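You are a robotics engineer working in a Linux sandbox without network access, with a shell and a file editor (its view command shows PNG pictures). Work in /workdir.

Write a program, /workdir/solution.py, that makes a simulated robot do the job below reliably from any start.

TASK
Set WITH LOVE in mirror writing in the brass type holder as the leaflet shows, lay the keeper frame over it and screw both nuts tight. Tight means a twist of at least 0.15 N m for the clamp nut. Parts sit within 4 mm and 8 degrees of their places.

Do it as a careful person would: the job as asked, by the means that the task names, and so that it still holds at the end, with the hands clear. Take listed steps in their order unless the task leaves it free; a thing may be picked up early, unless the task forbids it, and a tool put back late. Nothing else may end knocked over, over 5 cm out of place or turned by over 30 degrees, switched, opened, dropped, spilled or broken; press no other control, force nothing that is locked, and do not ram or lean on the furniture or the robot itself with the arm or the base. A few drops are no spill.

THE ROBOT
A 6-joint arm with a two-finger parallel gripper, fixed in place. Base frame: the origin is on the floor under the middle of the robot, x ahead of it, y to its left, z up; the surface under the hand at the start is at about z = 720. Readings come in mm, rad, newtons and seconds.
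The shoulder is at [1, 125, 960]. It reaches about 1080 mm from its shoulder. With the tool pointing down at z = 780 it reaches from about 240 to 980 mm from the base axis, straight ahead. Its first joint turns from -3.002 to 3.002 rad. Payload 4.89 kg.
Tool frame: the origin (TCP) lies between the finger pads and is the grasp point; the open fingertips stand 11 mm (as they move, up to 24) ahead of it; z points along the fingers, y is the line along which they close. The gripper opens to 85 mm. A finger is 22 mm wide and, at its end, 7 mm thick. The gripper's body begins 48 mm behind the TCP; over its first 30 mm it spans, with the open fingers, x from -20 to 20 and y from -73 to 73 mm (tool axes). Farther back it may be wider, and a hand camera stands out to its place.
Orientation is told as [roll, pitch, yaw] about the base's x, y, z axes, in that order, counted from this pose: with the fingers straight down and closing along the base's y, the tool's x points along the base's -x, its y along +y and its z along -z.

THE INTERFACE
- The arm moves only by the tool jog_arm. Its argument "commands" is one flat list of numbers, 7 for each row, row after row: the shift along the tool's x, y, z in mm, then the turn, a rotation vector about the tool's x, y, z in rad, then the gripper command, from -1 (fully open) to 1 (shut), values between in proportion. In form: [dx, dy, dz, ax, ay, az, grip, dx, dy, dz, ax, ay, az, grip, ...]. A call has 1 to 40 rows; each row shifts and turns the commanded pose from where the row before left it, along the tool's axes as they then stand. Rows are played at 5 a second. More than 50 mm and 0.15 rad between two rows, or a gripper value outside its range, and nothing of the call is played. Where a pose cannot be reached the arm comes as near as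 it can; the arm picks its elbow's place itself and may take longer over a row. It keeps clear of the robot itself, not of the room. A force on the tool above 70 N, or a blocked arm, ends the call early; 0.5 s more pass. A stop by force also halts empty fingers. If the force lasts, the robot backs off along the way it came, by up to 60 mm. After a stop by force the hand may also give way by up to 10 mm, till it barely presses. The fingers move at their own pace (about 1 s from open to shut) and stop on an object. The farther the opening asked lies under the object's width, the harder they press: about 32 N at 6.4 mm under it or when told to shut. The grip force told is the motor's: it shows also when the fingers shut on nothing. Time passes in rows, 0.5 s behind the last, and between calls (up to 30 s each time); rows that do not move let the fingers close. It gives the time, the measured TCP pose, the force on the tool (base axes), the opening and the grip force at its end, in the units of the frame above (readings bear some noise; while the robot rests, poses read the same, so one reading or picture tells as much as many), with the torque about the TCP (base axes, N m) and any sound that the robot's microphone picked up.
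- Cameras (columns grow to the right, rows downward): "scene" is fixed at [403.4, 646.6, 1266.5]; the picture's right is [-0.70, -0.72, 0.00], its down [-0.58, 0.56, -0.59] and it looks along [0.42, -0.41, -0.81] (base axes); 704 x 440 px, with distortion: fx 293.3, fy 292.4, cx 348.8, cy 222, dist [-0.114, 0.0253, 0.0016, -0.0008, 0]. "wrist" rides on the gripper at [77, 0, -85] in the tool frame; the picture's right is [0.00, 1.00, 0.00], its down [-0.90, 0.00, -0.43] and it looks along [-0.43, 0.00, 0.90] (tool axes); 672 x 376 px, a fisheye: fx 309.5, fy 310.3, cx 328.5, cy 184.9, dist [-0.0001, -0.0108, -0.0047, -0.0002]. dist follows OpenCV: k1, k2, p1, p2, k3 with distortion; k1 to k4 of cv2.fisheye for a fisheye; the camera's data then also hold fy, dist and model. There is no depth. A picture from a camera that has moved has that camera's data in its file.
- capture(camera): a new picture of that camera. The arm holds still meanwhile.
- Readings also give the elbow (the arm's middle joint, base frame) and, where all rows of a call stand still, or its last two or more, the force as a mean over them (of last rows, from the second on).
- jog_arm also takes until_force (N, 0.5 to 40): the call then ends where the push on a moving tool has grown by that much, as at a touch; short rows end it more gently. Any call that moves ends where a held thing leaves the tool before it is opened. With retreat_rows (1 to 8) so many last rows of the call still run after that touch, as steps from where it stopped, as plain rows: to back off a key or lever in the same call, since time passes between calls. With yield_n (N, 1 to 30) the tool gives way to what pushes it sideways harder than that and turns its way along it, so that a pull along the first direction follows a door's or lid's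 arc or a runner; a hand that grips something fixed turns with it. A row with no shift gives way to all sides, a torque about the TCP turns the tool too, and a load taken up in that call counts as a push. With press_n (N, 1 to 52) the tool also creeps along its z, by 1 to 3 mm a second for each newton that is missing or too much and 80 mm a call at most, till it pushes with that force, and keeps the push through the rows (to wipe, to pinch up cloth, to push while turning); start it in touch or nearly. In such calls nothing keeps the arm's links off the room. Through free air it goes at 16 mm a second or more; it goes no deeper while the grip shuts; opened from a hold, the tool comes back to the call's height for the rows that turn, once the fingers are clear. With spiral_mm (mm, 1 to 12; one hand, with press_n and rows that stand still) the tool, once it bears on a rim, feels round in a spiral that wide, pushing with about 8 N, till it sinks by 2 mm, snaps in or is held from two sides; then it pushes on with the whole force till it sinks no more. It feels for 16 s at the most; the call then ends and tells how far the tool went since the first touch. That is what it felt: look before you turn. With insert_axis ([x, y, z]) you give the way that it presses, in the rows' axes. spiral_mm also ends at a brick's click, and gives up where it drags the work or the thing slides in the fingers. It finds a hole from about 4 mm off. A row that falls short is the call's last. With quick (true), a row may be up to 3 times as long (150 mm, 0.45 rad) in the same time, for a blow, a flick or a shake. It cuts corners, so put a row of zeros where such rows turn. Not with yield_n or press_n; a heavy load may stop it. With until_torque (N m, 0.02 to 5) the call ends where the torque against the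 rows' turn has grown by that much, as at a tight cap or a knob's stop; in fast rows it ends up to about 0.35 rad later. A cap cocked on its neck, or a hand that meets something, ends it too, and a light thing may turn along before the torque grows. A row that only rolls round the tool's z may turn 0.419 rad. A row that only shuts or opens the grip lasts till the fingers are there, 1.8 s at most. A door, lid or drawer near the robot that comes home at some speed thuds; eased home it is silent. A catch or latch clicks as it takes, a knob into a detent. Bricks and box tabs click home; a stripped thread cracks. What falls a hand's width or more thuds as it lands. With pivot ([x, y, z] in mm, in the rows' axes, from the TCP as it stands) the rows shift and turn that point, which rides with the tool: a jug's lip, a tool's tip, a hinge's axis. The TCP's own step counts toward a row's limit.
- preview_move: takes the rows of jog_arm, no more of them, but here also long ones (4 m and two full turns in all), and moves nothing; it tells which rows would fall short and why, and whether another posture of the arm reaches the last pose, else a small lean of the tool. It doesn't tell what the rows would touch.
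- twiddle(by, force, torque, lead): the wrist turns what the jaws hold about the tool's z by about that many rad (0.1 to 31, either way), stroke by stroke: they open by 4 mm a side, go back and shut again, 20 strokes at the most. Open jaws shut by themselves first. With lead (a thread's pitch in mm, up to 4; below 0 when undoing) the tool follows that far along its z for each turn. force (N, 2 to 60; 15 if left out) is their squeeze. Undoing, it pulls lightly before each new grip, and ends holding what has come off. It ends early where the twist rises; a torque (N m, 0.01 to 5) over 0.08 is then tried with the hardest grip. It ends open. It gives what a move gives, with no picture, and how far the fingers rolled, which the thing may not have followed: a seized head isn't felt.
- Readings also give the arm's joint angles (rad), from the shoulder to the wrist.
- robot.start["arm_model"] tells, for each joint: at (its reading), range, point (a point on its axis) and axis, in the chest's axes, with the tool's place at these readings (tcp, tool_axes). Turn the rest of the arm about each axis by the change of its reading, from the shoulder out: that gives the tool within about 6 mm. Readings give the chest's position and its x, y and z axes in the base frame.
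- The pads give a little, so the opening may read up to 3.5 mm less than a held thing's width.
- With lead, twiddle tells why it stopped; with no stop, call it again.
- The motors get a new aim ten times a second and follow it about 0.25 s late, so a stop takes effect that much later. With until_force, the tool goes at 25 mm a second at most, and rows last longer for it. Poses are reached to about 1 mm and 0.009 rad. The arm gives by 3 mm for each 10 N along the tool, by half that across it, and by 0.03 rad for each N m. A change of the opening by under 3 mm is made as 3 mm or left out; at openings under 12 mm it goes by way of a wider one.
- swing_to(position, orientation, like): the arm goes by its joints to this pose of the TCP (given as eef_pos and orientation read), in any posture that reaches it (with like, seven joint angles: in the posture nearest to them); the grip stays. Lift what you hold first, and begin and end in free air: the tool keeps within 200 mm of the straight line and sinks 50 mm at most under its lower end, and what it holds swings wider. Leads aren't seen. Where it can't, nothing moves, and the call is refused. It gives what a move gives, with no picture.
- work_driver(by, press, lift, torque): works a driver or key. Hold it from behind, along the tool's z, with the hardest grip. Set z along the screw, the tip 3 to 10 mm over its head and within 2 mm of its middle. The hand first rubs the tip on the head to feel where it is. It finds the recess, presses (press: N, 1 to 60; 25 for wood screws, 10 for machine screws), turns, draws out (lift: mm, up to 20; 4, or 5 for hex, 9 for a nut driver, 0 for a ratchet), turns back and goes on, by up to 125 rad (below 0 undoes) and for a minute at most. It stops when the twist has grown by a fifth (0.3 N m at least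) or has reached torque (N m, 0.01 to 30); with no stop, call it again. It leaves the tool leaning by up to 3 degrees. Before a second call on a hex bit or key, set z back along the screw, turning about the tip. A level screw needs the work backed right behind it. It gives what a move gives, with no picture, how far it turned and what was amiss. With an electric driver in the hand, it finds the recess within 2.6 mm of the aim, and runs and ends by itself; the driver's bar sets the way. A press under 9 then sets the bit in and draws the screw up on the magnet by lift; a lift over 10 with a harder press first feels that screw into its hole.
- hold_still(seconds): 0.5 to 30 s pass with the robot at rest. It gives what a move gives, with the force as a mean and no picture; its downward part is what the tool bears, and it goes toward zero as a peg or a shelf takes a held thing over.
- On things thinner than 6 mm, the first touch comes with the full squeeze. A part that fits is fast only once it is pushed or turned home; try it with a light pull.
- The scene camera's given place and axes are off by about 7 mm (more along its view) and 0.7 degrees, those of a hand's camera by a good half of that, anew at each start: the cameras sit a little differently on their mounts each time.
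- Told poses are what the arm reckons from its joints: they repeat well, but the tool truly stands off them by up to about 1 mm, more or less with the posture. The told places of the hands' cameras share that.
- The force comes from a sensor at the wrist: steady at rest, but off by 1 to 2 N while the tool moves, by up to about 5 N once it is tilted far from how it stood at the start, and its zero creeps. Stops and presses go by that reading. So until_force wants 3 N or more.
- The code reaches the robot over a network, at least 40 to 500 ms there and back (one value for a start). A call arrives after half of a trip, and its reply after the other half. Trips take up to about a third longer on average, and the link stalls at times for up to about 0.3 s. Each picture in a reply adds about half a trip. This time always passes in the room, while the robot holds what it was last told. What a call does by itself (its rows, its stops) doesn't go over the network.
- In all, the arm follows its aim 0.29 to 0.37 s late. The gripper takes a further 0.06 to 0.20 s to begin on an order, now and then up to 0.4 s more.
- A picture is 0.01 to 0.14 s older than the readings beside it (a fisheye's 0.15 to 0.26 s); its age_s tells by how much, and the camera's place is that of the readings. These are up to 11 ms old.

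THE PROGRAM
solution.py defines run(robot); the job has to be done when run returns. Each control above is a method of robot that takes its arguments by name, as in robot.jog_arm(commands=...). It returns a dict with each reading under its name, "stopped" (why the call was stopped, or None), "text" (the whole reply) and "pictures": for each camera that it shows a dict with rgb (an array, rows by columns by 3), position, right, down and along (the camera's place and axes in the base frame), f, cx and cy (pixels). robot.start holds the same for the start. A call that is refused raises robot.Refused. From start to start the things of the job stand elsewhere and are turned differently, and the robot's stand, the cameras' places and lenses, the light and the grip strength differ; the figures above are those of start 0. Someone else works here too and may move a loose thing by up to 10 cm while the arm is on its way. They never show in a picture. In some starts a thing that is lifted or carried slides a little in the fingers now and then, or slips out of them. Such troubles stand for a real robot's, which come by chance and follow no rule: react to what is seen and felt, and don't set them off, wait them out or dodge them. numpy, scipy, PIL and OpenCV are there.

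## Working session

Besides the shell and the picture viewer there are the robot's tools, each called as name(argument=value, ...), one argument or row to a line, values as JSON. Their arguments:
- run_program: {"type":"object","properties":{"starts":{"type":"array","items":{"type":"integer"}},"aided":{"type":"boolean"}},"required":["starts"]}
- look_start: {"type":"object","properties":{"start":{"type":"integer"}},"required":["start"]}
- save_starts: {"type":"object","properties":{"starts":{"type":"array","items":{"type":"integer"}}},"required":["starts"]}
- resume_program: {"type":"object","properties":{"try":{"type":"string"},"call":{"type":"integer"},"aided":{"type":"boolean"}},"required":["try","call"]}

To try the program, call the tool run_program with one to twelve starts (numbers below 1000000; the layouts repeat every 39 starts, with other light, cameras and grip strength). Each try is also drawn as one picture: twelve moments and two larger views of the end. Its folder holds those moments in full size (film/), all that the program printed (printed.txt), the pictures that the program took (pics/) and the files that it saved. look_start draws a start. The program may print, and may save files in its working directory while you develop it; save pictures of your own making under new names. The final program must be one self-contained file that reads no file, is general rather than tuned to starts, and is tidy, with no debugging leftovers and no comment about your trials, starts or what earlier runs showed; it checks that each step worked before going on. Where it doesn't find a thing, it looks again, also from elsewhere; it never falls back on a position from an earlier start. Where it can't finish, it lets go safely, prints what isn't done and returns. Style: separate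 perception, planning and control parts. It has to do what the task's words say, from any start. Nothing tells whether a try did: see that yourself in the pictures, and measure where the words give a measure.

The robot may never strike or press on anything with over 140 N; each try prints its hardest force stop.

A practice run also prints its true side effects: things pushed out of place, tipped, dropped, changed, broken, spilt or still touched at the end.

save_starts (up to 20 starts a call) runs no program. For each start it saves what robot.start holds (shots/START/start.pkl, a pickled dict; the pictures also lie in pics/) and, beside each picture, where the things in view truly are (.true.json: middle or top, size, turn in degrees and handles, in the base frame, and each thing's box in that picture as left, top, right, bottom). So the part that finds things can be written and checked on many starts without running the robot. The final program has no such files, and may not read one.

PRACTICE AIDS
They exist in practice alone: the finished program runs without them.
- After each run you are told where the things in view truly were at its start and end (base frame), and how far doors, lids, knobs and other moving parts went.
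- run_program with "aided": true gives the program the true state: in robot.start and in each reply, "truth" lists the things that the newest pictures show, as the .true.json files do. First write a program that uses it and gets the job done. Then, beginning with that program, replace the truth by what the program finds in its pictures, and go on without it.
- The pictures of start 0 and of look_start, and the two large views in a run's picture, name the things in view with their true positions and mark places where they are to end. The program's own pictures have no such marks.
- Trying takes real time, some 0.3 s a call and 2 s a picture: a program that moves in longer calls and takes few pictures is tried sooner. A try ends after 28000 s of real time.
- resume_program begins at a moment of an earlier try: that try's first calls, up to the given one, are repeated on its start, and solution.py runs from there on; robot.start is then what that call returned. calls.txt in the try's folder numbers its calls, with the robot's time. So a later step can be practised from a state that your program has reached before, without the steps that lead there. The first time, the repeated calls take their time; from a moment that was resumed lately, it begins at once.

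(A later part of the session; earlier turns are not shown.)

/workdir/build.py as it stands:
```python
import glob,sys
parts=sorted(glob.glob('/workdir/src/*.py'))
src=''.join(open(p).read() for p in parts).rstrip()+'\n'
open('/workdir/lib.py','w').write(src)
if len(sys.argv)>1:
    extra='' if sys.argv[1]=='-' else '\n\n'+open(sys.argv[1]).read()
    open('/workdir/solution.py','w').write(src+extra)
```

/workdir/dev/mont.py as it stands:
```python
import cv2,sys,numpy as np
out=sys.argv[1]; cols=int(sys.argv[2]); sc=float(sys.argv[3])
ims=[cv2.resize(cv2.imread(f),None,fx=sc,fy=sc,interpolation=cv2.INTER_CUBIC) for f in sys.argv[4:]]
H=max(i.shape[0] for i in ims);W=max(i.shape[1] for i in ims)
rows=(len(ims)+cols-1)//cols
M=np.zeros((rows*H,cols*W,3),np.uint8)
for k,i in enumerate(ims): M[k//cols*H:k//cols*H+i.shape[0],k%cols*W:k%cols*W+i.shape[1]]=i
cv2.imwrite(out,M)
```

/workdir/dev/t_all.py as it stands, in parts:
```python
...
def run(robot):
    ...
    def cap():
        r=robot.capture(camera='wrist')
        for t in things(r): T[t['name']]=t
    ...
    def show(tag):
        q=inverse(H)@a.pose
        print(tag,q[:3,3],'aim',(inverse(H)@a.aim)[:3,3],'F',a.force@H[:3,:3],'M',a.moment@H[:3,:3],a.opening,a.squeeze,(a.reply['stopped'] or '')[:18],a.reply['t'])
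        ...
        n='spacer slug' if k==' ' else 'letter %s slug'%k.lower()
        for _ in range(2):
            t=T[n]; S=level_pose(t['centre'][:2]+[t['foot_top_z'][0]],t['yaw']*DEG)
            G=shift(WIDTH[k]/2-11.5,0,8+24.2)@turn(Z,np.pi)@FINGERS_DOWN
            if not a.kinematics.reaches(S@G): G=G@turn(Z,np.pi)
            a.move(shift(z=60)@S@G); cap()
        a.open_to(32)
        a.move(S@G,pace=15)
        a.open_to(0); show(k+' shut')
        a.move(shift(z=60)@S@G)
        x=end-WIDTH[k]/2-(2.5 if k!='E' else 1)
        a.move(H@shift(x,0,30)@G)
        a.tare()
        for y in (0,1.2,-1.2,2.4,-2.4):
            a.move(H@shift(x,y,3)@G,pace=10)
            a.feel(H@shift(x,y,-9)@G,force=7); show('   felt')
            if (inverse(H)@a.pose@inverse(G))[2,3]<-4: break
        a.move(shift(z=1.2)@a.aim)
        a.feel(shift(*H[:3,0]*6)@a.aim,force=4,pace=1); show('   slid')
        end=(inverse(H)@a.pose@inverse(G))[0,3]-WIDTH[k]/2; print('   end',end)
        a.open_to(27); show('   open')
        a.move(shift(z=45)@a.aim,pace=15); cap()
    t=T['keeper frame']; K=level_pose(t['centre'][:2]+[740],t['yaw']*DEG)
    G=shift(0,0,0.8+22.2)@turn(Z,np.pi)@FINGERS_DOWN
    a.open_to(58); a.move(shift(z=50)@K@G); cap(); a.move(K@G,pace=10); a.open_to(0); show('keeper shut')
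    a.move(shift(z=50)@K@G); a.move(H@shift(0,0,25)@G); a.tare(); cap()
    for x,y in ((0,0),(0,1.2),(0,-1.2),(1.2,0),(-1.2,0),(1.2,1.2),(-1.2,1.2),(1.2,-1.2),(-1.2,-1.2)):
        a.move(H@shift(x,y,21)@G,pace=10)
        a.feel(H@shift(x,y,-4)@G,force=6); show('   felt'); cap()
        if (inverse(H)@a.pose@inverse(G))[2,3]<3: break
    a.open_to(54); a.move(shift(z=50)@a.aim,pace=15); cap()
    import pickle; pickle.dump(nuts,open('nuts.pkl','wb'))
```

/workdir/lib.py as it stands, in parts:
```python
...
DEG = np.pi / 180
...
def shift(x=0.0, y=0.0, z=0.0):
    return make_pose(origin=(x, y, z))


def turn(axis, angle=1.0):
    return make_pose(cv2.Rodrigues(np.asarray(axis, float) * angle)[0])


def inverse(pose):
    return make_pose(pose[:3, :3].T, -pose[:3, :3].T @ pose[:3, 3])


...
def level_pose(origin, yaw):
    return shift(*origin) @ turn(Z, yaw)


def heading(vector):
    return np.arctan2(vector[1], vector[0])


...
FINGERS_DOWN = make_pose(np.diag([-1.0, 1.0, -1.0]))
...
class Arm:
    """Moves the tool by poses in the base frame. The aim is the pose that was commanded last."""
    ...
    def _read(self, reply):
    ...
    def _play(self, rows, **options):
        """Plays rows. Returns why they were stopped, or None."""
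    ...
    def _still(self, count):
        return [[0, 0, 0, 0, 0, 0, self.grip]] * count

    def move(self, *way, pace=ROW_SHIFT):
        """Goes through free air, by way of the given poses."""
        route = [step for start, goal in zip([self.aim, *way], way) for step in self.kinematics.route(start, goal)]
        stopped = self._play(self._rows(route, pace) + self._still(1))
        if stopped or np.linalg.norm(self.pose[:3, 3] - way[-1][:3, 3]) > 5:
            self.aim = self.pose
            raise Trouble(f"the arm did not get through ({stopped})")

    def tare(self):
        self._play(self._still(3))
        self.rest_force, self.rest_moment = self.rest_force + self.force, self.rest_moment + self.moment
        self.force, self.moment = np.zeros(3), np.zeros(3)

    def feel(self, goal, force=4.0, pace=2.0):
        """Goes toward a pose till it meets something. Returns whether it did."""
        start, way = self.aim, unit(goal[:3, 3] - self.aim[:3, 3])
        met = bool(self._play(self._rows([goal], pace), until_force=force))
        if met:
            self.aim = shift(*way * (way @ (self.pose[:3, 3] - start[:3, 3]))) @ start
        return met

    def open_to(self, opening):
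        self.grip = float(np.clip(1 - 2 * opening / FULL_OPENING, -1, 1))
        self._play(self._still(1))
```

```bash
cd /workdir && cut -c1-170 runs/013_start1/printed.txt | head -60; ls runs/013_start1/pics/*.png | wc -l; python3 dev/mont.py v.png 3 1 $(ls runs/013_start1/pics/*wrist.png | awk 'NR==4||NR==7||NR==10||NR==16||NR==25||NR==28||NR==29||NR==30||NR==34')
```

```text
W shut [   7.   -113.49   18.9 ] aim [   6.36 -113.84   19.  ] F [-0.19 -0.15  0.04] M [ 0.07 -0.03  0.  ] 20.0 24.7  10.5
   felt [51.48  0.14 27.  ] aim [51.5 -0.  27. ] F [-0.06  0.02  1.78] M [-0.01 -0.04  0.04] 20.0 24.3 stopped in row 6:  18.4
   slid [55.08  0.21 27.9 ] aim [55.08  0.   28.2 ] F [-0.21  0.3   0.08] M [-0.02 -0.05  0.01] 20.0 24.8 stopped in row 7:  21.5
   end 43.519044280241076
   open [54.8   0.21 27.9 ] aim [55.08  0.   28.2 ] F [-0.1   0.28  1.02] M [-0.05 -0.05  0.01] 27.2 0.1  22.7
I shut [217.51 -25.03  19.2 ] aim [218.04 -25.72  19.  ] F [-0.29 -0.02  1.77] M [ 0.04 -0.06  0.03] 20.0 24.5  35.2
   felt [29.34  0.35 29.6 ] aim [29.52 -0.   29.6 ] F [-0.49 -0.43  1.1 ] M [-0.03 -0.07  0.01] 20.0 24.8 stopped in row 6:  46.3
   felt [29.34  0.49 29.7 ] aim [29.52  1.2  29.7 ] F [-0.35 -0.43  1.  ] M [-0.06 -0.04  0.01] 20.0 25.5 stopped in row 6:  49.2
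   felt [28.99  0.   29.4 ] aim [29.52 -1.2  29.4 ] F [-0.42  0.77  0.5 ] M [ 0.02 -0.06  0.02] 20.0 24.8 stopped in row 6:  52.2
   felt [28.78  2.76 35.4 ] aim [29.52  2.4  35.4 ] F [-0.56 -0.22  0.5 ] M [-0.01 -0.06  0.  ] 20.0 24.4 stopped in row 4:  54.7
   felt [29.34 -1.63 35.1 ] aim [29.52 -2.4  35.1 ] F [-0.77  0.28  0.4 ] M [-0.08 -0.1  -0.01] 20.0 24.8 stopped in row 3:  57.1
   slid [32.17 -1.91 35.9 ] aim [32.17 -2.4  36.3 ] F [-1.05 -0.01  0.1 ] M [-0.08 -0.06  0.  ] 20.0 25.3 stopped in row 7:  60.4
   end 34.60890919893416
   open [32.17 -1.91 35.9 ] aim [32.17 -2.4  36.3 ] F [-0.49  0.17  0.37] M [-0.08 -0.01  0.  ] 27.2 0.1  62.1
T shut [-29.77 -89.73  18.3 ] aim [-29.46 -90.84  19.  ] F [-0.6  -0.11  0.69] M [-0.04 -0.08  0.02] 20.0 24.7  76.2
   felt [20.93  0.42 26.7 ] aim [20.61  0.   26.7 ] F [0.22 0.42 1.4 ] M [-0.08  0.04  0.  ] 20.0 25.1 stopped in row 7:  89.2
   slid [23.19  0.71 26.9 ] aim [23.19  0.   27.9 ] F [-0.35  0.42  0.1 ] M [-0.11  0.06  0.  ] 20.0 24.8 stopped in row 7:  92.3
   end 20.628613505190636
   open [23.19  0.71 26.9 ] aim [23.19  0.   27.9 ] F [0.23 0.37 0.39] M [-0.09  0.04 -0.01] 27.2 0.1  94.0
H shut [100.27 -71.84  19.  ] aim [100.67 -71.78  19.  ] F [0.42 0.18 0.98] M [-0.08  0.06  0.  ] 20.0 24.9  108.9
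   felt [ 6.43  0.49 26.8 ] aim [ 6.63  0.   26.8 ] F [0.25 0.42 0.77] M [-0.08  0.04  0.02] 20.0 24.4 stopped in row 6:  122.7
   slid [ 8.84  0.78 28.2 ] aim [ 8.84  0.   28.  ] F [-0.95  0.35 -0.03] M [-0.08  0.02  0.01] 20.0 25.1 stopped in row 6:  125.6
   end 3.4353938797019605
   open [ 8.84  0.78 28.2 ] aim [ 8.84  0.   28.  ] F [-0.4   0.35  0.11] M [-0.04 -0.06  0.  ] 27.2 0.1  126.7
  shut [ 265.38 -134.56   18.9 ] aim [ 265.97 -134.25   19.  ] F [0.05 0.46 0.77] M [-0.07  0.04  0.  ] 20.0 24.6  136.6
   felt [-10.75   0.42  26.6 ] aim [-10.56  -0.    26.6 ] F [ 0.29 -0.23  0.59] M [0.01 0.08 0.02] 20.0 24.9 stopped in row 7:  145.7
   slid [-8.06  0.28 27.5 ] aim [-8.06 -0.   27.8 ] F [-1.05 -0.16  0.39] M [-0.03  0.    0.02] 20.0 24.9 stopped in row 7:  148.8
   end -3.6249561591808073
   open [-8.06  0.28 27.6 ] aim [-8.06 -0.   27.8 ] F [-0.29  0.11  0.5 ] M [-0.04 -0.02  0.01] 27.2 0.0  150.0
L shut [-189.65 -137.89   18.5 ] aim [-189.84 -137.94   19.  ] F [0.22 0.29 1.06] M [-0.08  0.1   0.03] 20.0 24.4  161.8
   felt [-17.04   0.35  26.7 ] aim [-17.62  -0.    23.2 ] F [ 0.3  -1.2   4.93] M [-0.04  0.04 -0.01] 20.0 24.9  172.4
   slid [-15.34   0.07  26.5 ] aim [-15.34  -0.    24.4 ] F [-0.76  0.15  2.73] M [-0.07 -0.03  0.02] 20.0 24.6 stopped in row 6:  175.3
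   end -15.908346966685944
   open [-15.41   0.14  25.2 ] aim [-15.34  -0.    24.4 ] F [-0.37  0.29  0.78] M [-0.04 -0.04 -0.01] 27.2 0.0  176.5
O shut [-224.79  -18.74   19.7 ] aim [-224.95  -19.22   19.  ] F [0.16 0.18 0.36] M [-0.03 -0.03  0.  ] 20.0 25.1  186.6
   felt [-29.98   0.71  27.7 ] aim [-29.91   0.    27.7 ] F [0.5  0.02 1.35] M [-0.02  0.08  0.03] 20.0 24.9 stopped in row 7:  195.5
   slid [-27.51   0.35  28.7 ] aim [-27.51   0.    28.9 ] F [-0.98 -0.05  0.15] M [0.01 0.06 0.01] 20.0 24.9 stopped in row 6:  198.5
   end -34.07089160464756
   open [-27.58   0.42  28.8 ] aim [-27.51   0.    28.9 ] F [-0.1  -0.16  0.59] M [-0.01  0.04  0.  ] 27.2 0.0  199.8
V shut [ 233.98 -128.48   18.4 ] aim [ 233.91 -127.85   19.  ] F [ 0.25 -0.29  1.13] M [0.08 0.06 0.02] 20.0 24.7  213.1
   felt [-48.3    0.35  26.3 ] aim [-48.07   0.    26.3 ] F [-0.31  0.    0.69] M [ 0.01 -0.04  0.02] 20.0 24.8 stopped in row 6:  225.2
   slid [-45.47   0.49  27.1 ] aim [-45.47   0.    27.5 ] F [-2.29  0.42 -0.21] M [-0.04 -0.06  0.02] 20.0 24.6 stopped in row 7:  228.3
   end -50.03159611294081
   open [-45.47   0.49  27.2 ] aim [-45.47   0.    27.5 ] F [-0.91  0.23  0.26] M [-0.03 -0.04  0.01] 27.2 0.1  229.5
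E shut [  22.34 -164.19   11.  ] aim [  22.65 -165.28    9.  ] F [-1.34  0.88  2.65] M [0.06 0.02 0.03] 20.0 25.1  242.8
   felt [-62.37   0.57  29.1 ] aim [-62.53  -0.    29.1 ] F [-0.02  0.42  1.42] M [-0.09  0.05  0.01] 20.0 24.3 stopped in row 6:  254.7
   felt [-62.58   1.2   33.6 ] aim [-62.53   1.2   33.6 ] F [-0.3   0.42  0.02] M [-0.07 -0.01 -0.02] 20.0 24.9 stopped in row 4:  257.3
   felt [-62.15   0.21  29.1 ] aim [-62.53  -1.2   29.1 ] F [-0.23  0.49  1.62] M [-0.05  0.01  0.01] 20.0 25.8 stopped in row 6:  260.3
   felt [-62.3    3.04  34.7 ] aim [-62.53   2.4   34.7 ] F [-0.23  0.21  0.82] M [-0.06 -0.03 -0.02] 20.0 24.3 stopped in row 4:  262.9
   felt [-62.08  -1.41  34.6 ] aim [-62.53  -2.4   34.6 ] F [-0.37  0.06  0.92] M [-0.05  0.01 -0.01] 20.0 24.4 stopped in row 4:  265.3
   slid [-60.74  -1.63  35.7 ] aim [-60.74  -2.4   35.8 ] F [-1.29  0.98  0.52] M [-0.13  0.04  0.01] 20.0 24.9 stopped in row 5:  268.2
   end -62.30465562569284
   open [-60.74  -1.63  35.7 ] aim [-60.74  -2.4   35.8 ] F [-0.74  0.62  0.83] M [-0.1  -0.01 -0.01] 27.2 0.0  269.4
keeper shut [ -0.07 110.52  20.7 ] aim [  0.   110.31  19.8 ] F [-0.04  0.1   2.9 ] M [-0.18  0.02 -0.01] 43.5 24.6  278.3
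   felt [ 0.21  0.64 39.3 ] aim [ 0.   0.  39.3] F [-0.36  0.26  0.05] M [-0.04 -0.09 -0.01] 43.5 24.9 stopped in row 6:  285.7
   felt [ 0.21  1.77 41.2 ] aim [-0.   1.2 41.2] F [ 0.13 -0.23  0.35] M [ 0.04 -0.02 -0.02] 43.5 24.4 stopped in row 5:  288.6
   felt [ 0.57 -0.28 40.7 ] aim [ 0.  -1.2 40.7] F [0.35 0.26 0.45] M [-0.04  0.   -0.01] 43.5 24.7 stopped in row 5:  291.6
   felt [ 1.27  0.85 36.8 ] aim [ 1.2 -0.  36.8] F [-0.08 -0.16  1.95] M [0.   0.03 0.  ] 43.5 24.6 stopped in row 7:  295.0
   felt [-1.41  0.42 41.2 ] aim [-1.2  0.  41.2] F [-0.15  0.19  0.05] M [-0.03 -0.06 -0.01] 43.5 24.2 stopped in row 4:  297.9
   felt [ 0.71  1.56 36.6 ] aim [ 1.2  1.2 36.6] F [0.21 0.12 0.25] M [-0.   -0.01  0.  ] 43.5 24.8 stopped in row 6:  301.1
41
```

View /workdir/v.png

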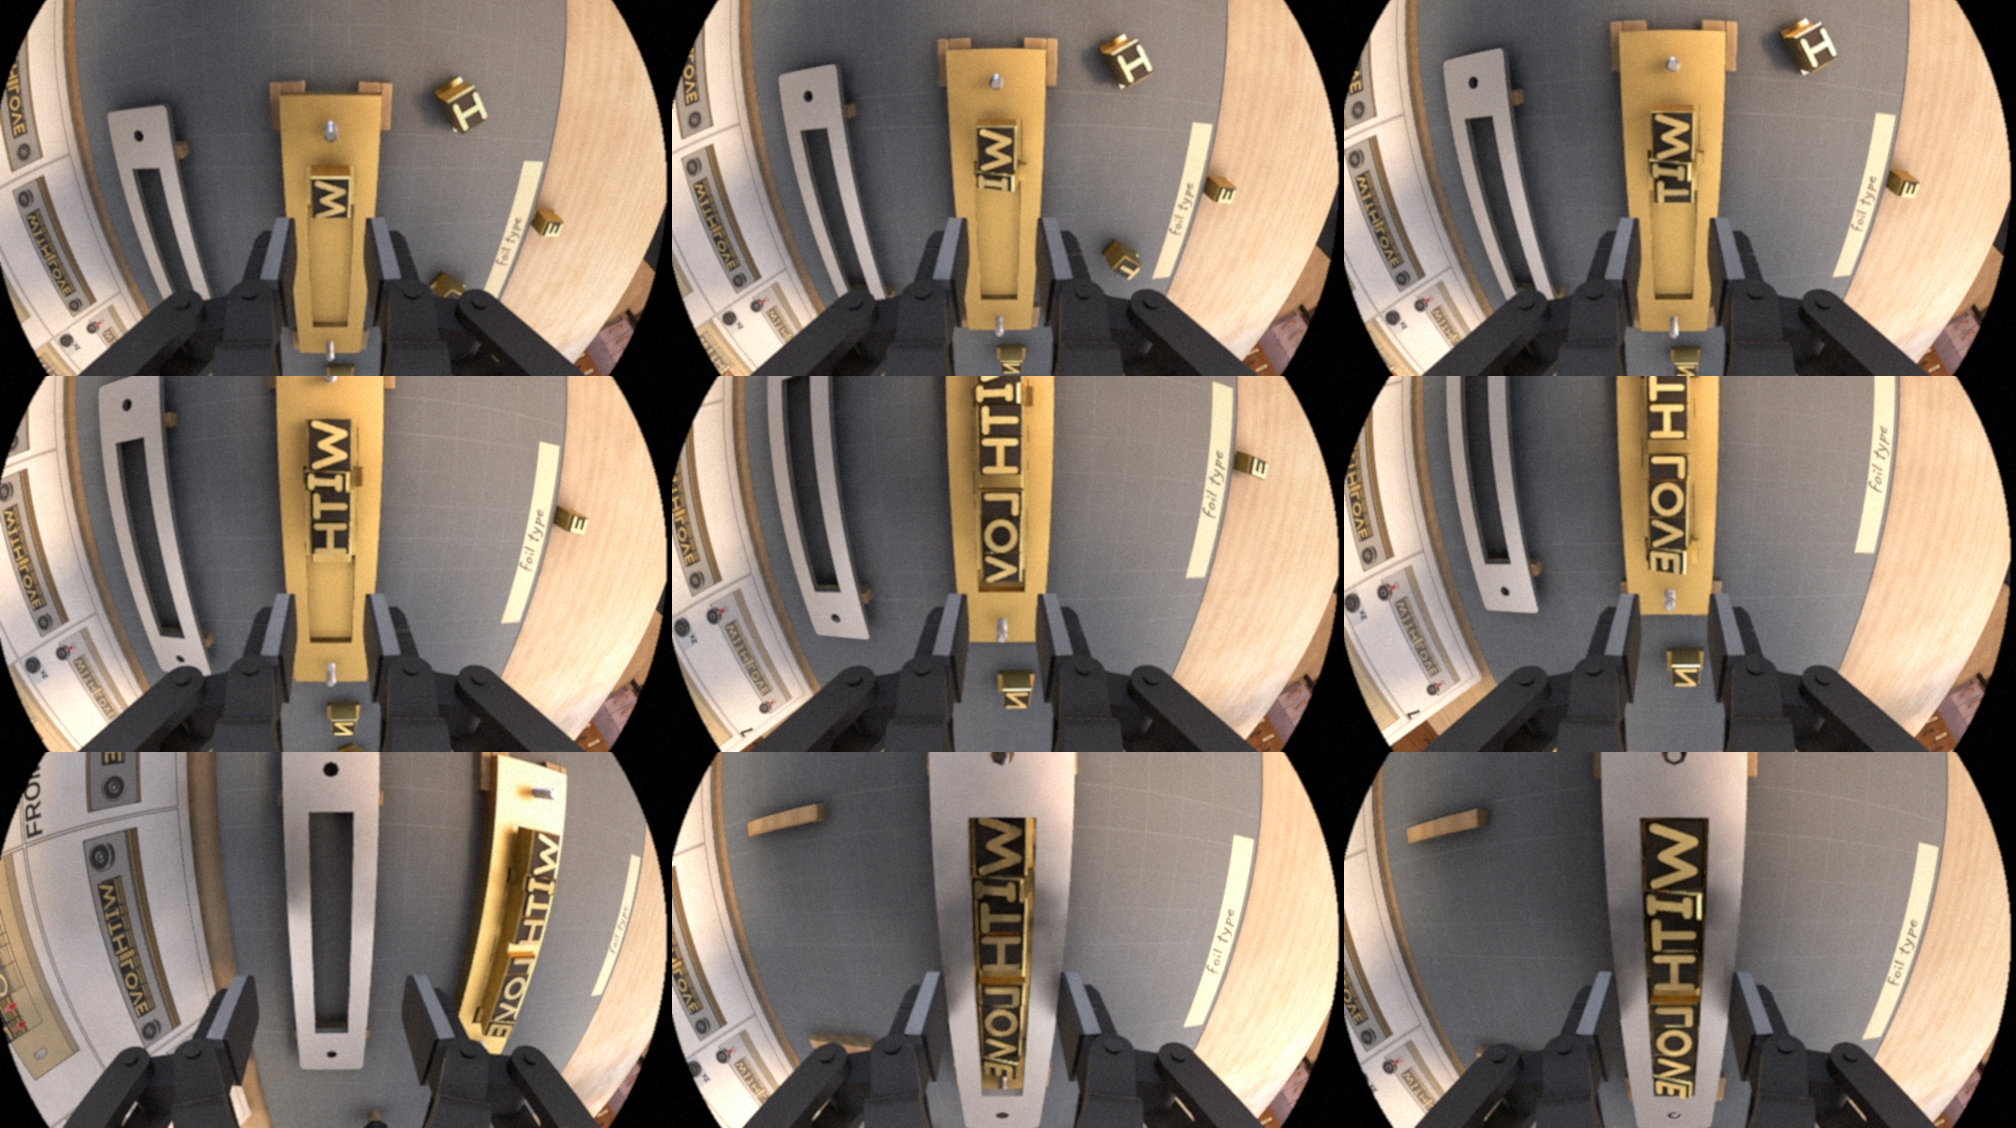

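```bash
cd /workdir && python3 - <<'EOF'
p='/workdir/dev/t_all.py'
s=open(p).read()
s=s.replace("[2,3]<-4: break","[2,3]<-2: break").replace("H@shift(x,y,3)@G","H@shift(x,y,5)@G").replace("H@shift(x,y,-9)@G","H@shift(x,y,-11)@G")
s=s.replace("a.open_to(0); show(k+' shut')","a.open_to(0); show(k+' shut'); cap()").replace("        a.tare()\n","        a.tare(); cap()\n")
s=s.replace("((0,0),(0,1.2),(0,-1.2),(1.2,0),","((0.6,0.3),(1.2,0),(0,1.2),(0,-1.2),")
open(p,'w').write(s)
EOF
python3 build.py dev/t_all.py
```

```text
(no output)
```

run_program(
  starts=[22],
  aided=true,
)

```text
start 22: the program ran to its end; ended at 301 s after 186 calls; force stops 0; side effects: none; picture: runs/014_start22/film.png
truly, at the start (base frame, mm): letter w slug middle [748.0, 188.0, 741.0], turned -15.0 degrees; letter i slug middle [630.0, 291.0, 741.0], turned -137.0 degrees; letter t slug middle [489.0, 317.0, 741.0], turned -123.0 degrees; letter h slug middle [520.0, 340.0, 741.0], turned -114.0 degrees; spacer slug middle [584.0, 323.0, 738.0], turned 46.0 degrees; letter l slug middle [419.0, 483.0, 741.0], turned -62.0 degrees; letter o slug middle [359.0, 440.0, 741.0], turned -29.0 degrees; letter v slug middle [438.0, 412.0, 741.0], turned 148.0 degrees; letter e slug middle [621.0, 208.0, 741.0], turned 85.0 degrees; keeper frame middle [640.0, 499.0, 742.0], turned -45.0 degrees; clamp nut middle [477.0, 605.0, 749.0], turned -45.0 degrees; clamp nut middle [746.0, 336.0, 749.0], turned -45.0 degrees; type holder middle [562.0, 421.0, 745.0], turned -45.0 degrees; type kit board middle [569.0, 428.0, 733.0], turned -45.0 degrees; letter n slug middle [449.0, 520.0, 741.0], turned -45.0 degrees; letter k slug middle [367.0, 509.0, 741.0], turned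 -45.0 degrees
truly, at the end (base frame, mm): letter w slug middle [740.0, 286.0, 741.0], turned -17.0 degrees; letter i slug middle [606.0, 378.0, 749.0], turned -45.0 degrees; letter t slug middle [598.0, 386.0, 749.0], turned -45.0 degrees; letter h slug middle [587.0, 397.0, 749.0], turned -45.0 degrees; spacer slug middle [578.0, 405.0, 746.0], turned -45.0 degrees; letter l slug middle [571.0, 412.0, 749.0], turned -45.0 degrees; letter o slug middle [561.0, 423.0, 749.0], turned -45.0 degrees; letter v slug middle [549.0, 435.0, 749.0], turned -45.0 degrees; letter e slug middle [539.0, 445.0, 749.0], turned -45.0 degrees; keeper frame middle [563.0, 421.0, 746.0], turned -45.0 degrees; clamp nut middle [477.0, 605.0, 749.0], turned -45.0 degrees; clamp nut middle [746.0, 336.0, 749.0], turned -45.0 degrees; type holder middle [562.0, 421.0, 745.0], turned -45.0 degrees; type kit board middle [569.0, 428.0, 733.0], turned -45.0 degrees; letter n slug middle [449.0, 520.0, 741.0], turned -45.0 degrees; letter k slug middle [368.0, 509.0, 741.0], turned -45.0 degrees
0.  ] 19.9 44.3  153.3
   end 11.050007725866609
   open [ 6.65  0.42 28.7 ] aim [ 6.35  0.   29.3 ] F [-0.92 -0.14 -0.1 ] M [ 0.02 -0.11  0.  ] 26.9 0.1  154.6
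L shut [-149.91  -55.01   19.4 ] aim [-150.22  -55.67   19.  ] F [-0.27  0.03  0.32] M [-0.   -0.11 -0.02] 19.9 43.6  165.7
   felt [-1.7   0.28 27.2 ] aim [-2.95  0.   27.2 ] F [0.23 0.25 0.87] M [-0.03  0.07 -0.02] 19.9 43.7 stopped in row 8:  175.4
   slid [ 3.89  0.21 28.6 ] aim [ 3.05  0.   28.4 ] F [-0.69 -0.81  0.27] M [ 0.04  0.04 -0.03] 19.9 43.8  179.0
   end 3.3244430091430033
   open [ 3.89  0.21 28.6 ] aim [ 3.05  0.   28.4 ] F [-0.09 -0.16  0.27] M [ 0.04  0.05 -0.03] 26.9 0.1  180.3
O shut [-158.32 -130.74   18.8 ] aim [-159.38 -130.8    19.  ] F [ 0.29 -0.06  0.78] M [ 0.03  0.07 -0.04] 19.9 43.8  191.4
   felt [-9.4   0.35 26.7 ] aim [-10.68   0.    26.7 ] F [ 0.87 -0.15  0.87] M [-0.04  0.05  0.01] 19.9 43.8 stopped in row 8:  201.5
   slid [-3.82  0.14 27.9 ] aim [-4.68  0.   27.9 ] F [-0.83 -0.86  0.37] M [-0.01  0.    0.01] 19.9 43.6  205.1
   end -10.382645986363448
   open [-3.82  0.14 27.9 ] aim [-4.68  0.   27.9 ] F [-0.09 -0.13  0.35] M [-0.01  0.01  0.  ] 26.9 0.1  206.6
V shut [-76.23 -92.49  20.3 ] aim [-77.91 -93.26  19.  ] F [0.41 0.3  0.95] M [-0.03  0.03  0.01] 19.9 43.4  221.4
   felt [-24.4    0.35  28.2 ] aim [-24.38   0.    28.2 ] F [-2.52  0.11  1.34] M [-0.08  0.06 -0.01] 19.9 43.6 stopped in row 9:  235.3
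   slid [-24.25   0.21  28.3 ] aim [-24.25   0.    29.4 ] F [-2.09  0.82  0.74] M [-0.06 -0.02 -0.02] 19.9 43.9 stopped in row 4:  238.1
   end -29.04370816094265
   open [-24.18   0.14  29.4 ] aim [-24.25   0.    29.4 ] F [-0.74  0.55  0.86] M [-0.06 -0.06 -0.01] 26.9 0.0  239.6
E shut [ 195.8  -112.36   17.1 ] aim [ 195.55 -112.72   19.  ] F [-0.06  0.28  1.68] M [-0.01 -0.03  0.  ] 19.9 43.7  256.2
   felt [-41.15   0.42  25.1 ] aim [-41.54  -0.    25.1 ] F [-0.23 -0.34  0.91] M [ 0.04 -0.01  0.04] 19.9 44.0 stopped in row 8:  271.8
   slid [-37.69   0.49  26.  ] aim [-37.69   0.    26.3 ] F [-1.64 -0.2   0.31] M [-0.01 -0.03  0.03] 19.9 43.5 stopped in row 7:  275.4
   end -39.25332001312529
   open [-37.69   0.49  26.1 ] aim [-37.69   0.    26.3 ] F [-0.9   0.06  0.57] M [ 0.05 -0.06  0.02] 26.9 0.1  276.7
keeper shut [  0.14 111.16  19.8 ] aim [  0.   110.31  19.8 ] F [-0.33  0.13  0.93] M [-0.11  0.06  0.07] 43.7 43.0  286.9
   felt [ 1.06  0.64 23.7 ] aim [ 0.6  0.3 23.7] F [-0.04 -0.61  0.31] M [ 0.11 -0.03  0.02] 43.7 42.6 stopped in row 13: 296.8
```

```bash
cd /workdir && tail -3 runs/014_start22/calls.txt && cat > dev/t_nut.py <<'EOF'
def things(r):
    t=r['truth']; return t['things'] if isinstance(t,dict) else t
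def run(robot):
    np.set_printoptions(precision=2,suppress=True,linewidth=200)
    import pickle
    st=dict(robot.start)
    if 'eef_pos' not in st: st.update(robot.hold_still(seconds=0.5))
    print(st.keys())
    if 'arm_model' not in st: st['arm_model']=MODEL
    robot.start=st
    a=Arm(robot); a.open_to(34)
    H=level_pose([562.3,421.3,743.2],-45*DEG)
    def cap():
        r=robot.capture(camera='wrist')
        print('   truth',[(t['name'],t['centre'],t['yaw'],t['tilt']) for t in things(r) if t['name']=='clamp nut' or 'i slug' in t['name']])
    def show(tag):
        q=inverse(H)@a.pose
        print(tag,q[:3,3],'yaw %.2f'%heading(q[:3,0]),'aim',(inverse(H)@a.aim)[:3,3],'F',a.force@H[:3,:3],'M',a.moment@H[:3,:3],a.opening,a.squeeze,(a.reply['stopped'] or '')[:18],a.reply['t'])
    N=level_pose([746,336,742],-45*DEG)
    G=shift(0,0,7+24.2)@turn(Z,np.pi)@FINGERS_DOWN
    a.move(shift(z=50)@N@G); cap(); a.move(N@G,pace=10); a.open_to(0); show('shut')
    a.move(shift(z=40)@N@G,pace=10); cap(); show('up')
    a.move(H@shift(86,0,24)@G); a.tare(); cap()
    a.feel(H@shift(86,0,0)@G,force=5); show('felt'); cap()
    for i in range(4):
        a._read(robot.twiddle(by=6.28,lead=1.0,force=15,torque=0.25)); a.aim=a.pose
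        print(a.reply['text'].replace('\n',' | ')); show('tw'); cap()
EOF
python3 - <<'EOF'
import pickle
m=pickle.load(open('/workdir/shots/22/start.pkl','rb'))['arm_model']
open('/workdir/dev/t_nut.py','a').write('MODEL=%r\n'%m)
EOF
python3 build.py dev/t_nut.py
```

```text
184 298.7 s jog_arm
185 300.6 s jog_arm
186 300.9 s capture
```

resume_program(
  try="014_start22",
  call=185,
  aided=true,
)

```text
start 22: the program ran to its end; ended at 429 s after 20 calls; force stops 0; side effects: none; picture: runs/015_start22/film.png
truly, at the start (base frame, mm): letter w slug middle [748.0, 188.0, 741.0], turned -15.0 degrees; letter i slug middle [630.0, 291.0, 741.0], turned -137.0 degrees; letter t slug middle [489.0, 317.0, 741.0], turned -123.0 degrees; letter h slug middle [520.0, 340.0, 741.0], turned -114.0 degrees; spacer slug middle [584.0, 323.0, 738.0], turned 46.0 degrees; letter l slug middle [419.0, 483.0, 741.0], turned -62.0 degrees; letter o slug middle [359.0, 440.0, 741.0], turned -29.0 degrees; letter v slug middle [438.0, 412.0, 741.0], turned 148.0 degrees; letter e slug middle [621.0, 208.0, 741.0], turned 85.0 degrees; keeper frame middle [640.0, 499.0, 742.0], turned -45.0 degrees; clamp nut middle [477.0, 605.0, 749.0], turned -45.0 degrees; clamp nut middle [746.0, 336.0, 749.0], turned -45.0 degrees; type holder middle [562.0, 421.0, 745.0], turned -45.0 degrees; type kit board middle [569.0, 428.0, 733.0], turned -45.0 degrees; letter n slug middle [449.0, 520.0, 741.0], turned -45.0 degrees; letter k slug middle [367.0, 509.0, 741.0], turned -45.0 degrees
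truly, at the end (base frame, mm): letter w slug middle [740.0, 286.0, 741.0], turned -17.0 degrees; letter i slug middle [606.0, 378.0, 749.0], turned -45.0 degrees; letter t slug middle [598.0, 386.0, 749.0], turned -45.0 degrees; letter h slug middle [587.0, 397.0, 749.0], turned -45.0 degrees; spacer slug middle [578.0, 405.0, 746.0], turned -45.0 degrees; letter l slug middle [571.0, 412.0, 749.0], turned -45.0 degrees; letter o slug middle [561.0, 423.0, 749.0], turned -45.0 degrees; letter v slug middle [549.0, 435.0, 749.0], turned -45.0 degrees; letter e slug middle [539.0, 445.0, 749.0], turned -45.0 degrees; keeper frame middle [563.0, 421.0, 746.0], turned -45.0 degrees; clamp nut middle [477.0, 605.0, 749.0], turned -45.0 degrees; clamp nut middle [623.0, 360.0, 758.0], turned -44.0 degrees; type holder middle [562.0, 421.0, 745.0], turned -45.0 degrees; type kit board middle [569.0, 428.0, 733.0], turned -45.0 degrees; letter n slug middle [449.0, 520.0, 741.0], turned -45.0 degrees; foil type leaflet middle [758.0, 617.0, 853.0], turned -45.0 degrees
 0.0], [0.0, 0.0, 1.0]] | fingers rolled: 6.283 | strokes: 3
tw [86.97 -0.28 42.6 ] yaw -3.14 aim [86.97 -0.28 42.6 ] F [-0.57 -0.2   0.33] M [ 0.04 -0.06  0.03] 31.9 0.0  337.4
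   truth [('letter i slug', [606.0, 378.0, 749.0], -45.0, 0), ('clamp nut', [477.0, 605.0, 749.0], -45.0, 0), ('clamp nut', [623.0, 360.0, 761.0], -45.0, 0)]
t: 367.6 | eef_pos: [623.6, 359.4, 785.7] | orientation: [0.007, -0.007, -0.778] | ft_force: [0.3, 1.0, 0.4] | mean force: [0.18, 0.65, 0.45] | moment: [-0.16, 0.03, 0.03] | grip_width: 31.9 | gripper_force: 0.1 | joint angles: [0.368, 0.672, 0.0, 1.642, 2.325, 1.574, 1.145] | elbow: [304.0, 102.0, 1293.1] | chest position: [-0.1, -0.0, 959.9] | chest axes: [[1.0, 0.0, 0.0], [0.0, 1.0, 0.0], [0.0, 0.0, 1.0]] | fingers rolled: 6.283 | strokes: 4
tw [87.12 -0.42 42.5 ] yaw -3.13 aim [87.12 -0.42 42.5 ] F [-0.42 -0.21  0.18] M [ 0.02 -0.08  0.03] 31.9 0.1  367.6
   truth [('letter i slug', [606.0, 378.0, 749.0], -45.0, 0), ('clamp nut', [477.0, 605.0, 749.0], -45.0, 0), ('clamp nut', [623.0, 360.0, 760.0], -44.0, 0)]
t: 397.9 | eef_pos: [623.4, 359.9, 785.3] | orientation: [0.0, -0.01, -0.77] | ft_force: [0.1, 0.6, 0.2] | mean force: [0.11, 0.58, 0.31] | moment: [-0.13, 0.0, 0.03] | grip_width: 31.9 | gripper_force: 0.0 | joint angles: [0.37, 0.675, 0.0, 1.639, 2.316, 1.58, 1.14] | elbow: [305.0, 103.1, 1292.1] | chest position: [-0.1, -0.0, 959.9] | chest axes: [[1.0, 0.0, 0.0], [0.0, 1.0, 0.0], [0.0, 0.0, 1.0]] | fingers rolled: 6.283 | strokes: 4
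tw [86.62 -0.21 42.1 ] yaw -3.13 aim [86.62 -0.21 42.1 ] F [-0.42 -0.3   0.04] M [ 0.06 -0.08  0.03] 31.9 0.0  397.9
   truth [('letter i slug', [606.0, 378.0, 749.0], -45.0, 0), ('clamp nut', [477.0, 605.0, 749.0], -45.0, 0), ('clamp nut', [623.0, 360.0, 759.0], -44.0, 0)]
t: 428.2 | eef_pos: [623.8, 359.5, 785.3] | orientation: [-0.005, -0.007, -0.766] | ft_force: [0.5, 0.5, 0.2] | mean force: [0.6, 0.41, 0.32] | moment: [-0.11, 0.05, 0.03] | grip_width: 31.9 | gripper_force: 0.0 | joint angles: [0.368, 0.675, 0.0, 1.634, 2.307, 1.578, 1.134] | elbow: [306.0, 102.0, 1291.0] | chest position: [-0.1, -0.0, 959.9] | chest axes: [[1.0, 0.0, 0.0], [0.0, 1.0, 0.0], [0.0, 0.0, 1.0]] | fingers rolled: 6.283 | strokes: 4
tw [87.19 -0.21 42.1 ] yaw -3.12 aim [87.19 -0.21 42.1 ] F [ 0.05 -0.08  0.05] M [ 0.04 -0.03  0.03] 31.9 0.0  428.2
   truth [('letter i slug', [606.0, 378.0, 749.0], -45.0, 0), ('clamp nut', [477.0, 605.0, 749.0], -45.0, 0), ('clamp nut', [623.0, 360.0, 758.0], -44.0, 0)]
```

```bash
cd /workdir && cut -c1-230 runs/015_start22/printed.txt | head -14; ls runs/015_start22/pics/; python3 dev/mont.py v.png 3 1 $(ls runs/015_start22/pics/*wrist.png | tail -9)
```

```text
dict_keys(['stopped', 'text', 't', 'eef_pos', 'orientation', 'ft_force', 'moment', 'grip_width', 'gripper_force', 'joint angles', 'elbow', "joints allow a turn about the tool's z of", 'chest position', 'chest axes', 'truth', 'pict
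   truth [('letter i slug', [606.0, 378.0, 749.0], -45.0, 0), ('clamp nut', [477.0, 605.0, 749.0], -45.0, 0), ('clamp nut', [746.0, 336.0, 749.0], -45.0, 0)]
shut [190.28  69.23  30.2 ] yaw -0.00 aim [190.21  69.58  30.  ] F [-0.2   0.82  1.01] M [-0.13 -0.09  0.03] 20.8 44.0  308.4
   truth [('letter i slug', [606.0, 378.0, 749.0], -45.0, 0), ('clamp nut', [477.0, 605.0, 749.0], -45.0, 0), ('clamp nut', [746.0, 336.0, 789.0], -45.0, 0)]
up [190.21  69.44  70.  ] yaw -0.00 aim [190.21  69.58  70.  ] F [0.   0.57 0.1 ] M [-0.08 -0.06  0.01] 20.8 43.3  310.5
   truth [('letter i slug', [606.0, 378.0, 749.0], -45.0, 0), ('clamp nut', [477.0, 605.0, 749.0], -45.0, 0), ('clamp nut', [623.0, 360.0, 774.0], -45.0, 0)]
felt [86.83 -0.28 43.1 ] yaw -0.00 aim [86.   0.  43.1] F [ 0.06 -0.65  0.83] M [0.04 0.01 0.01] 20.8 43.8 stopped in row 8:  316.9
   truth [('letter i slug', [606.0, 378.0, 749.0], -45.0, 0), ('clamp nut', [477.0, 605.0, 749.0], -45.0, 0), ('clamp nut', [623.0, 360.0, 762.0], -45.0, 0)]
t: 337.4 | eef_pos: [623.6, 359.6, 785.8] | orientation: [0.002, -0.003, -0.784] | ft_force: [0.2, 0.9, 0.7] | mean force: [0.08, 0.76, 0.6] | moment: [-0.14, 0.03, 0.03] | grip_width: 31.9 | gripper_force: 0.0 | joint angles: [0.
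tw [86.97 -0.28 42.6 ] yaw -3.14 aim [86.97 -0.28 42.6 ] F [-0.57 -0.2   0.33] M [ 0.04 -0.06  0.03] 31.9 0.0  337.4
   truth [('letter i slug', [606.0, 378.0, 749.0], -45.0, 0), ('clamp nut', [477.0, 605.0, 749.0], -45.0, 0), ('clamp nut', [623.0, 360.0, 761.0], -45.0, 0)]
t: 367.6 | eef_pos: [623.6, 359.4, 785.7] | orientation: [0.007, -0.007, -0.778] | ft_force: [0.3, 1.0, 0.4] | mean force: [0.18, 0.65, 0.45] | moment: [-0.16, 0.03, 0.03] | grip_width: 31.9 | gripper_force: 0.1 | joint angles: [0
tw [87.12 -0.42 42.5 ] yaw -3.13 aim [87.12 -0.42 42.5 ] F [-0.42 -0.21  0.18] M [ 0.02 -0.08  0.03] 31.9 0.1  367.6
   truth [('letter i slug', [606.0, 378.0, 749.0], -45.0, 0), ('clamp nut', [477.0, 605.0, 749.0], -45.0, 0), ('clamp nut', [623.0, 360.0, 760.0], -44.0, 0)]
225_wrist.json
225_wrist.png
229_wrist.json
229_wrist.png
232_wrist.json
232_wrist.png
235_wrist.json
235_wrist.png
238_wrist.json
238_wrist.png
241_wrist.json
241_wrist.png
244_wrist.json
244_wrist.png
247_wrist.json
247_wrist.png
```

View /workdir/v.png

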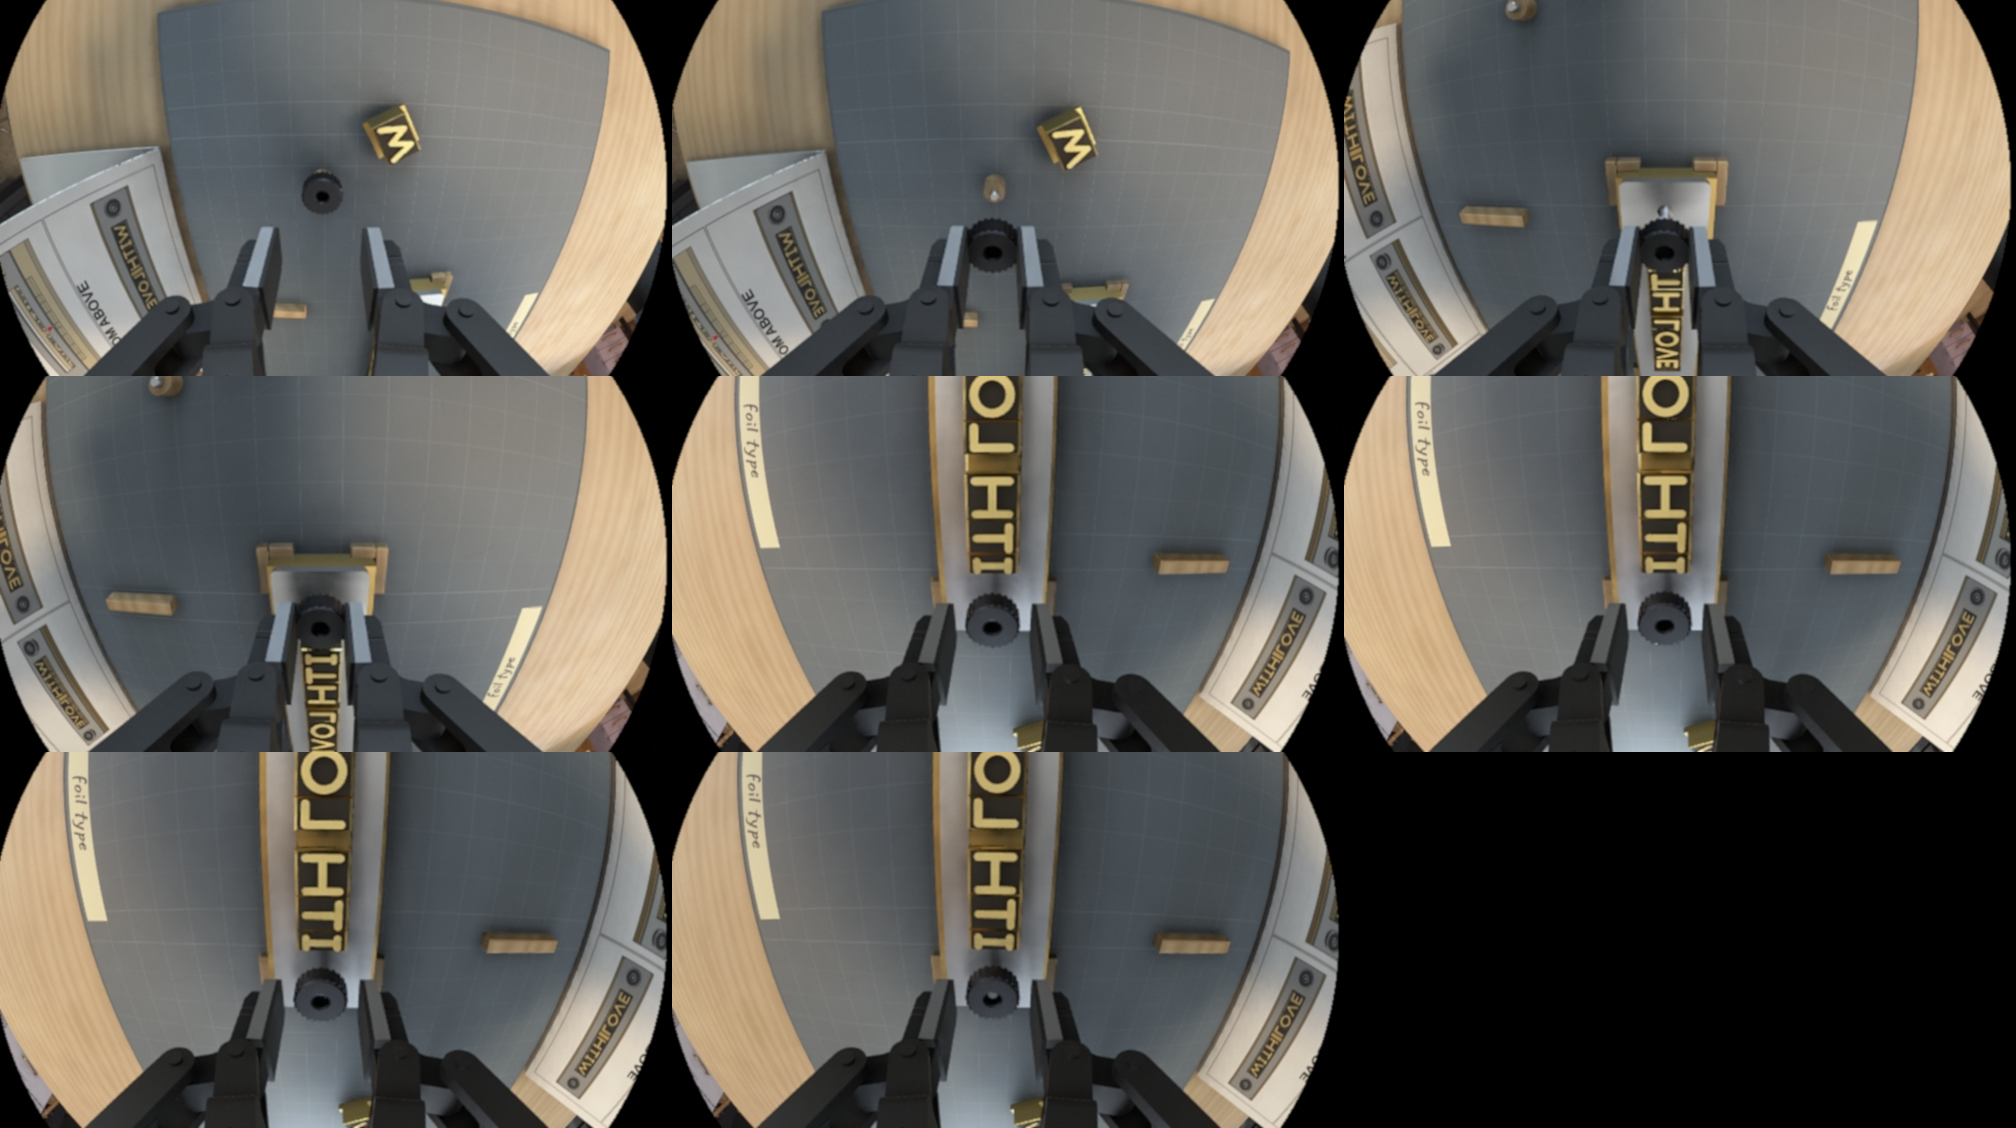

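```bash
cd /workdir && tail -3 runs/015_start22/calls.txt && python3 - <<'EOF'
s=open('/workdir/dev/t_nut.py').read()
i=s.index("    N=level_pose"); j=s.index("MODEL=")
s=s[:i]+'''    G=shift(0,0,24.2)@FINGERS_DOWN
    a.open_to(26)
    P=lambda ang,z: H@shift(86.3,-0.2,z)@G@turn(Z,ang)
    a.move(P(-0.5,15.5)); a.tare(); show('start'); cap()
    def roll(ang,n):
        return [[0,0,0,0,0,ang/n,a.grip]]*n
    for i in range(26):
        a.open_to(0)
        st=a._play(roll(1.0,5),until_torque=0.08); show('stroke %d'%i)
        if st:
            print(st)
            for k in range(25):
                a._play(roll(0.04,1)+a._still(1)); show('    +0.04')
                if a.moment[2]>0.9: break
            cap()
            break
        a.open_to(26)
        a._play(roll(-1.0,3))
    a.open_to(26); a.move(shift(z=40)@a.aim); cap()
'''+s[j:]
open('/workdir/dev/t_nut2.py','w').write(s)
EOF
python3 build.py dev/t_nut2.py
```

```text
203 398.3 s capture
204 428.2 s twiddle
205 428.5 s capture
```

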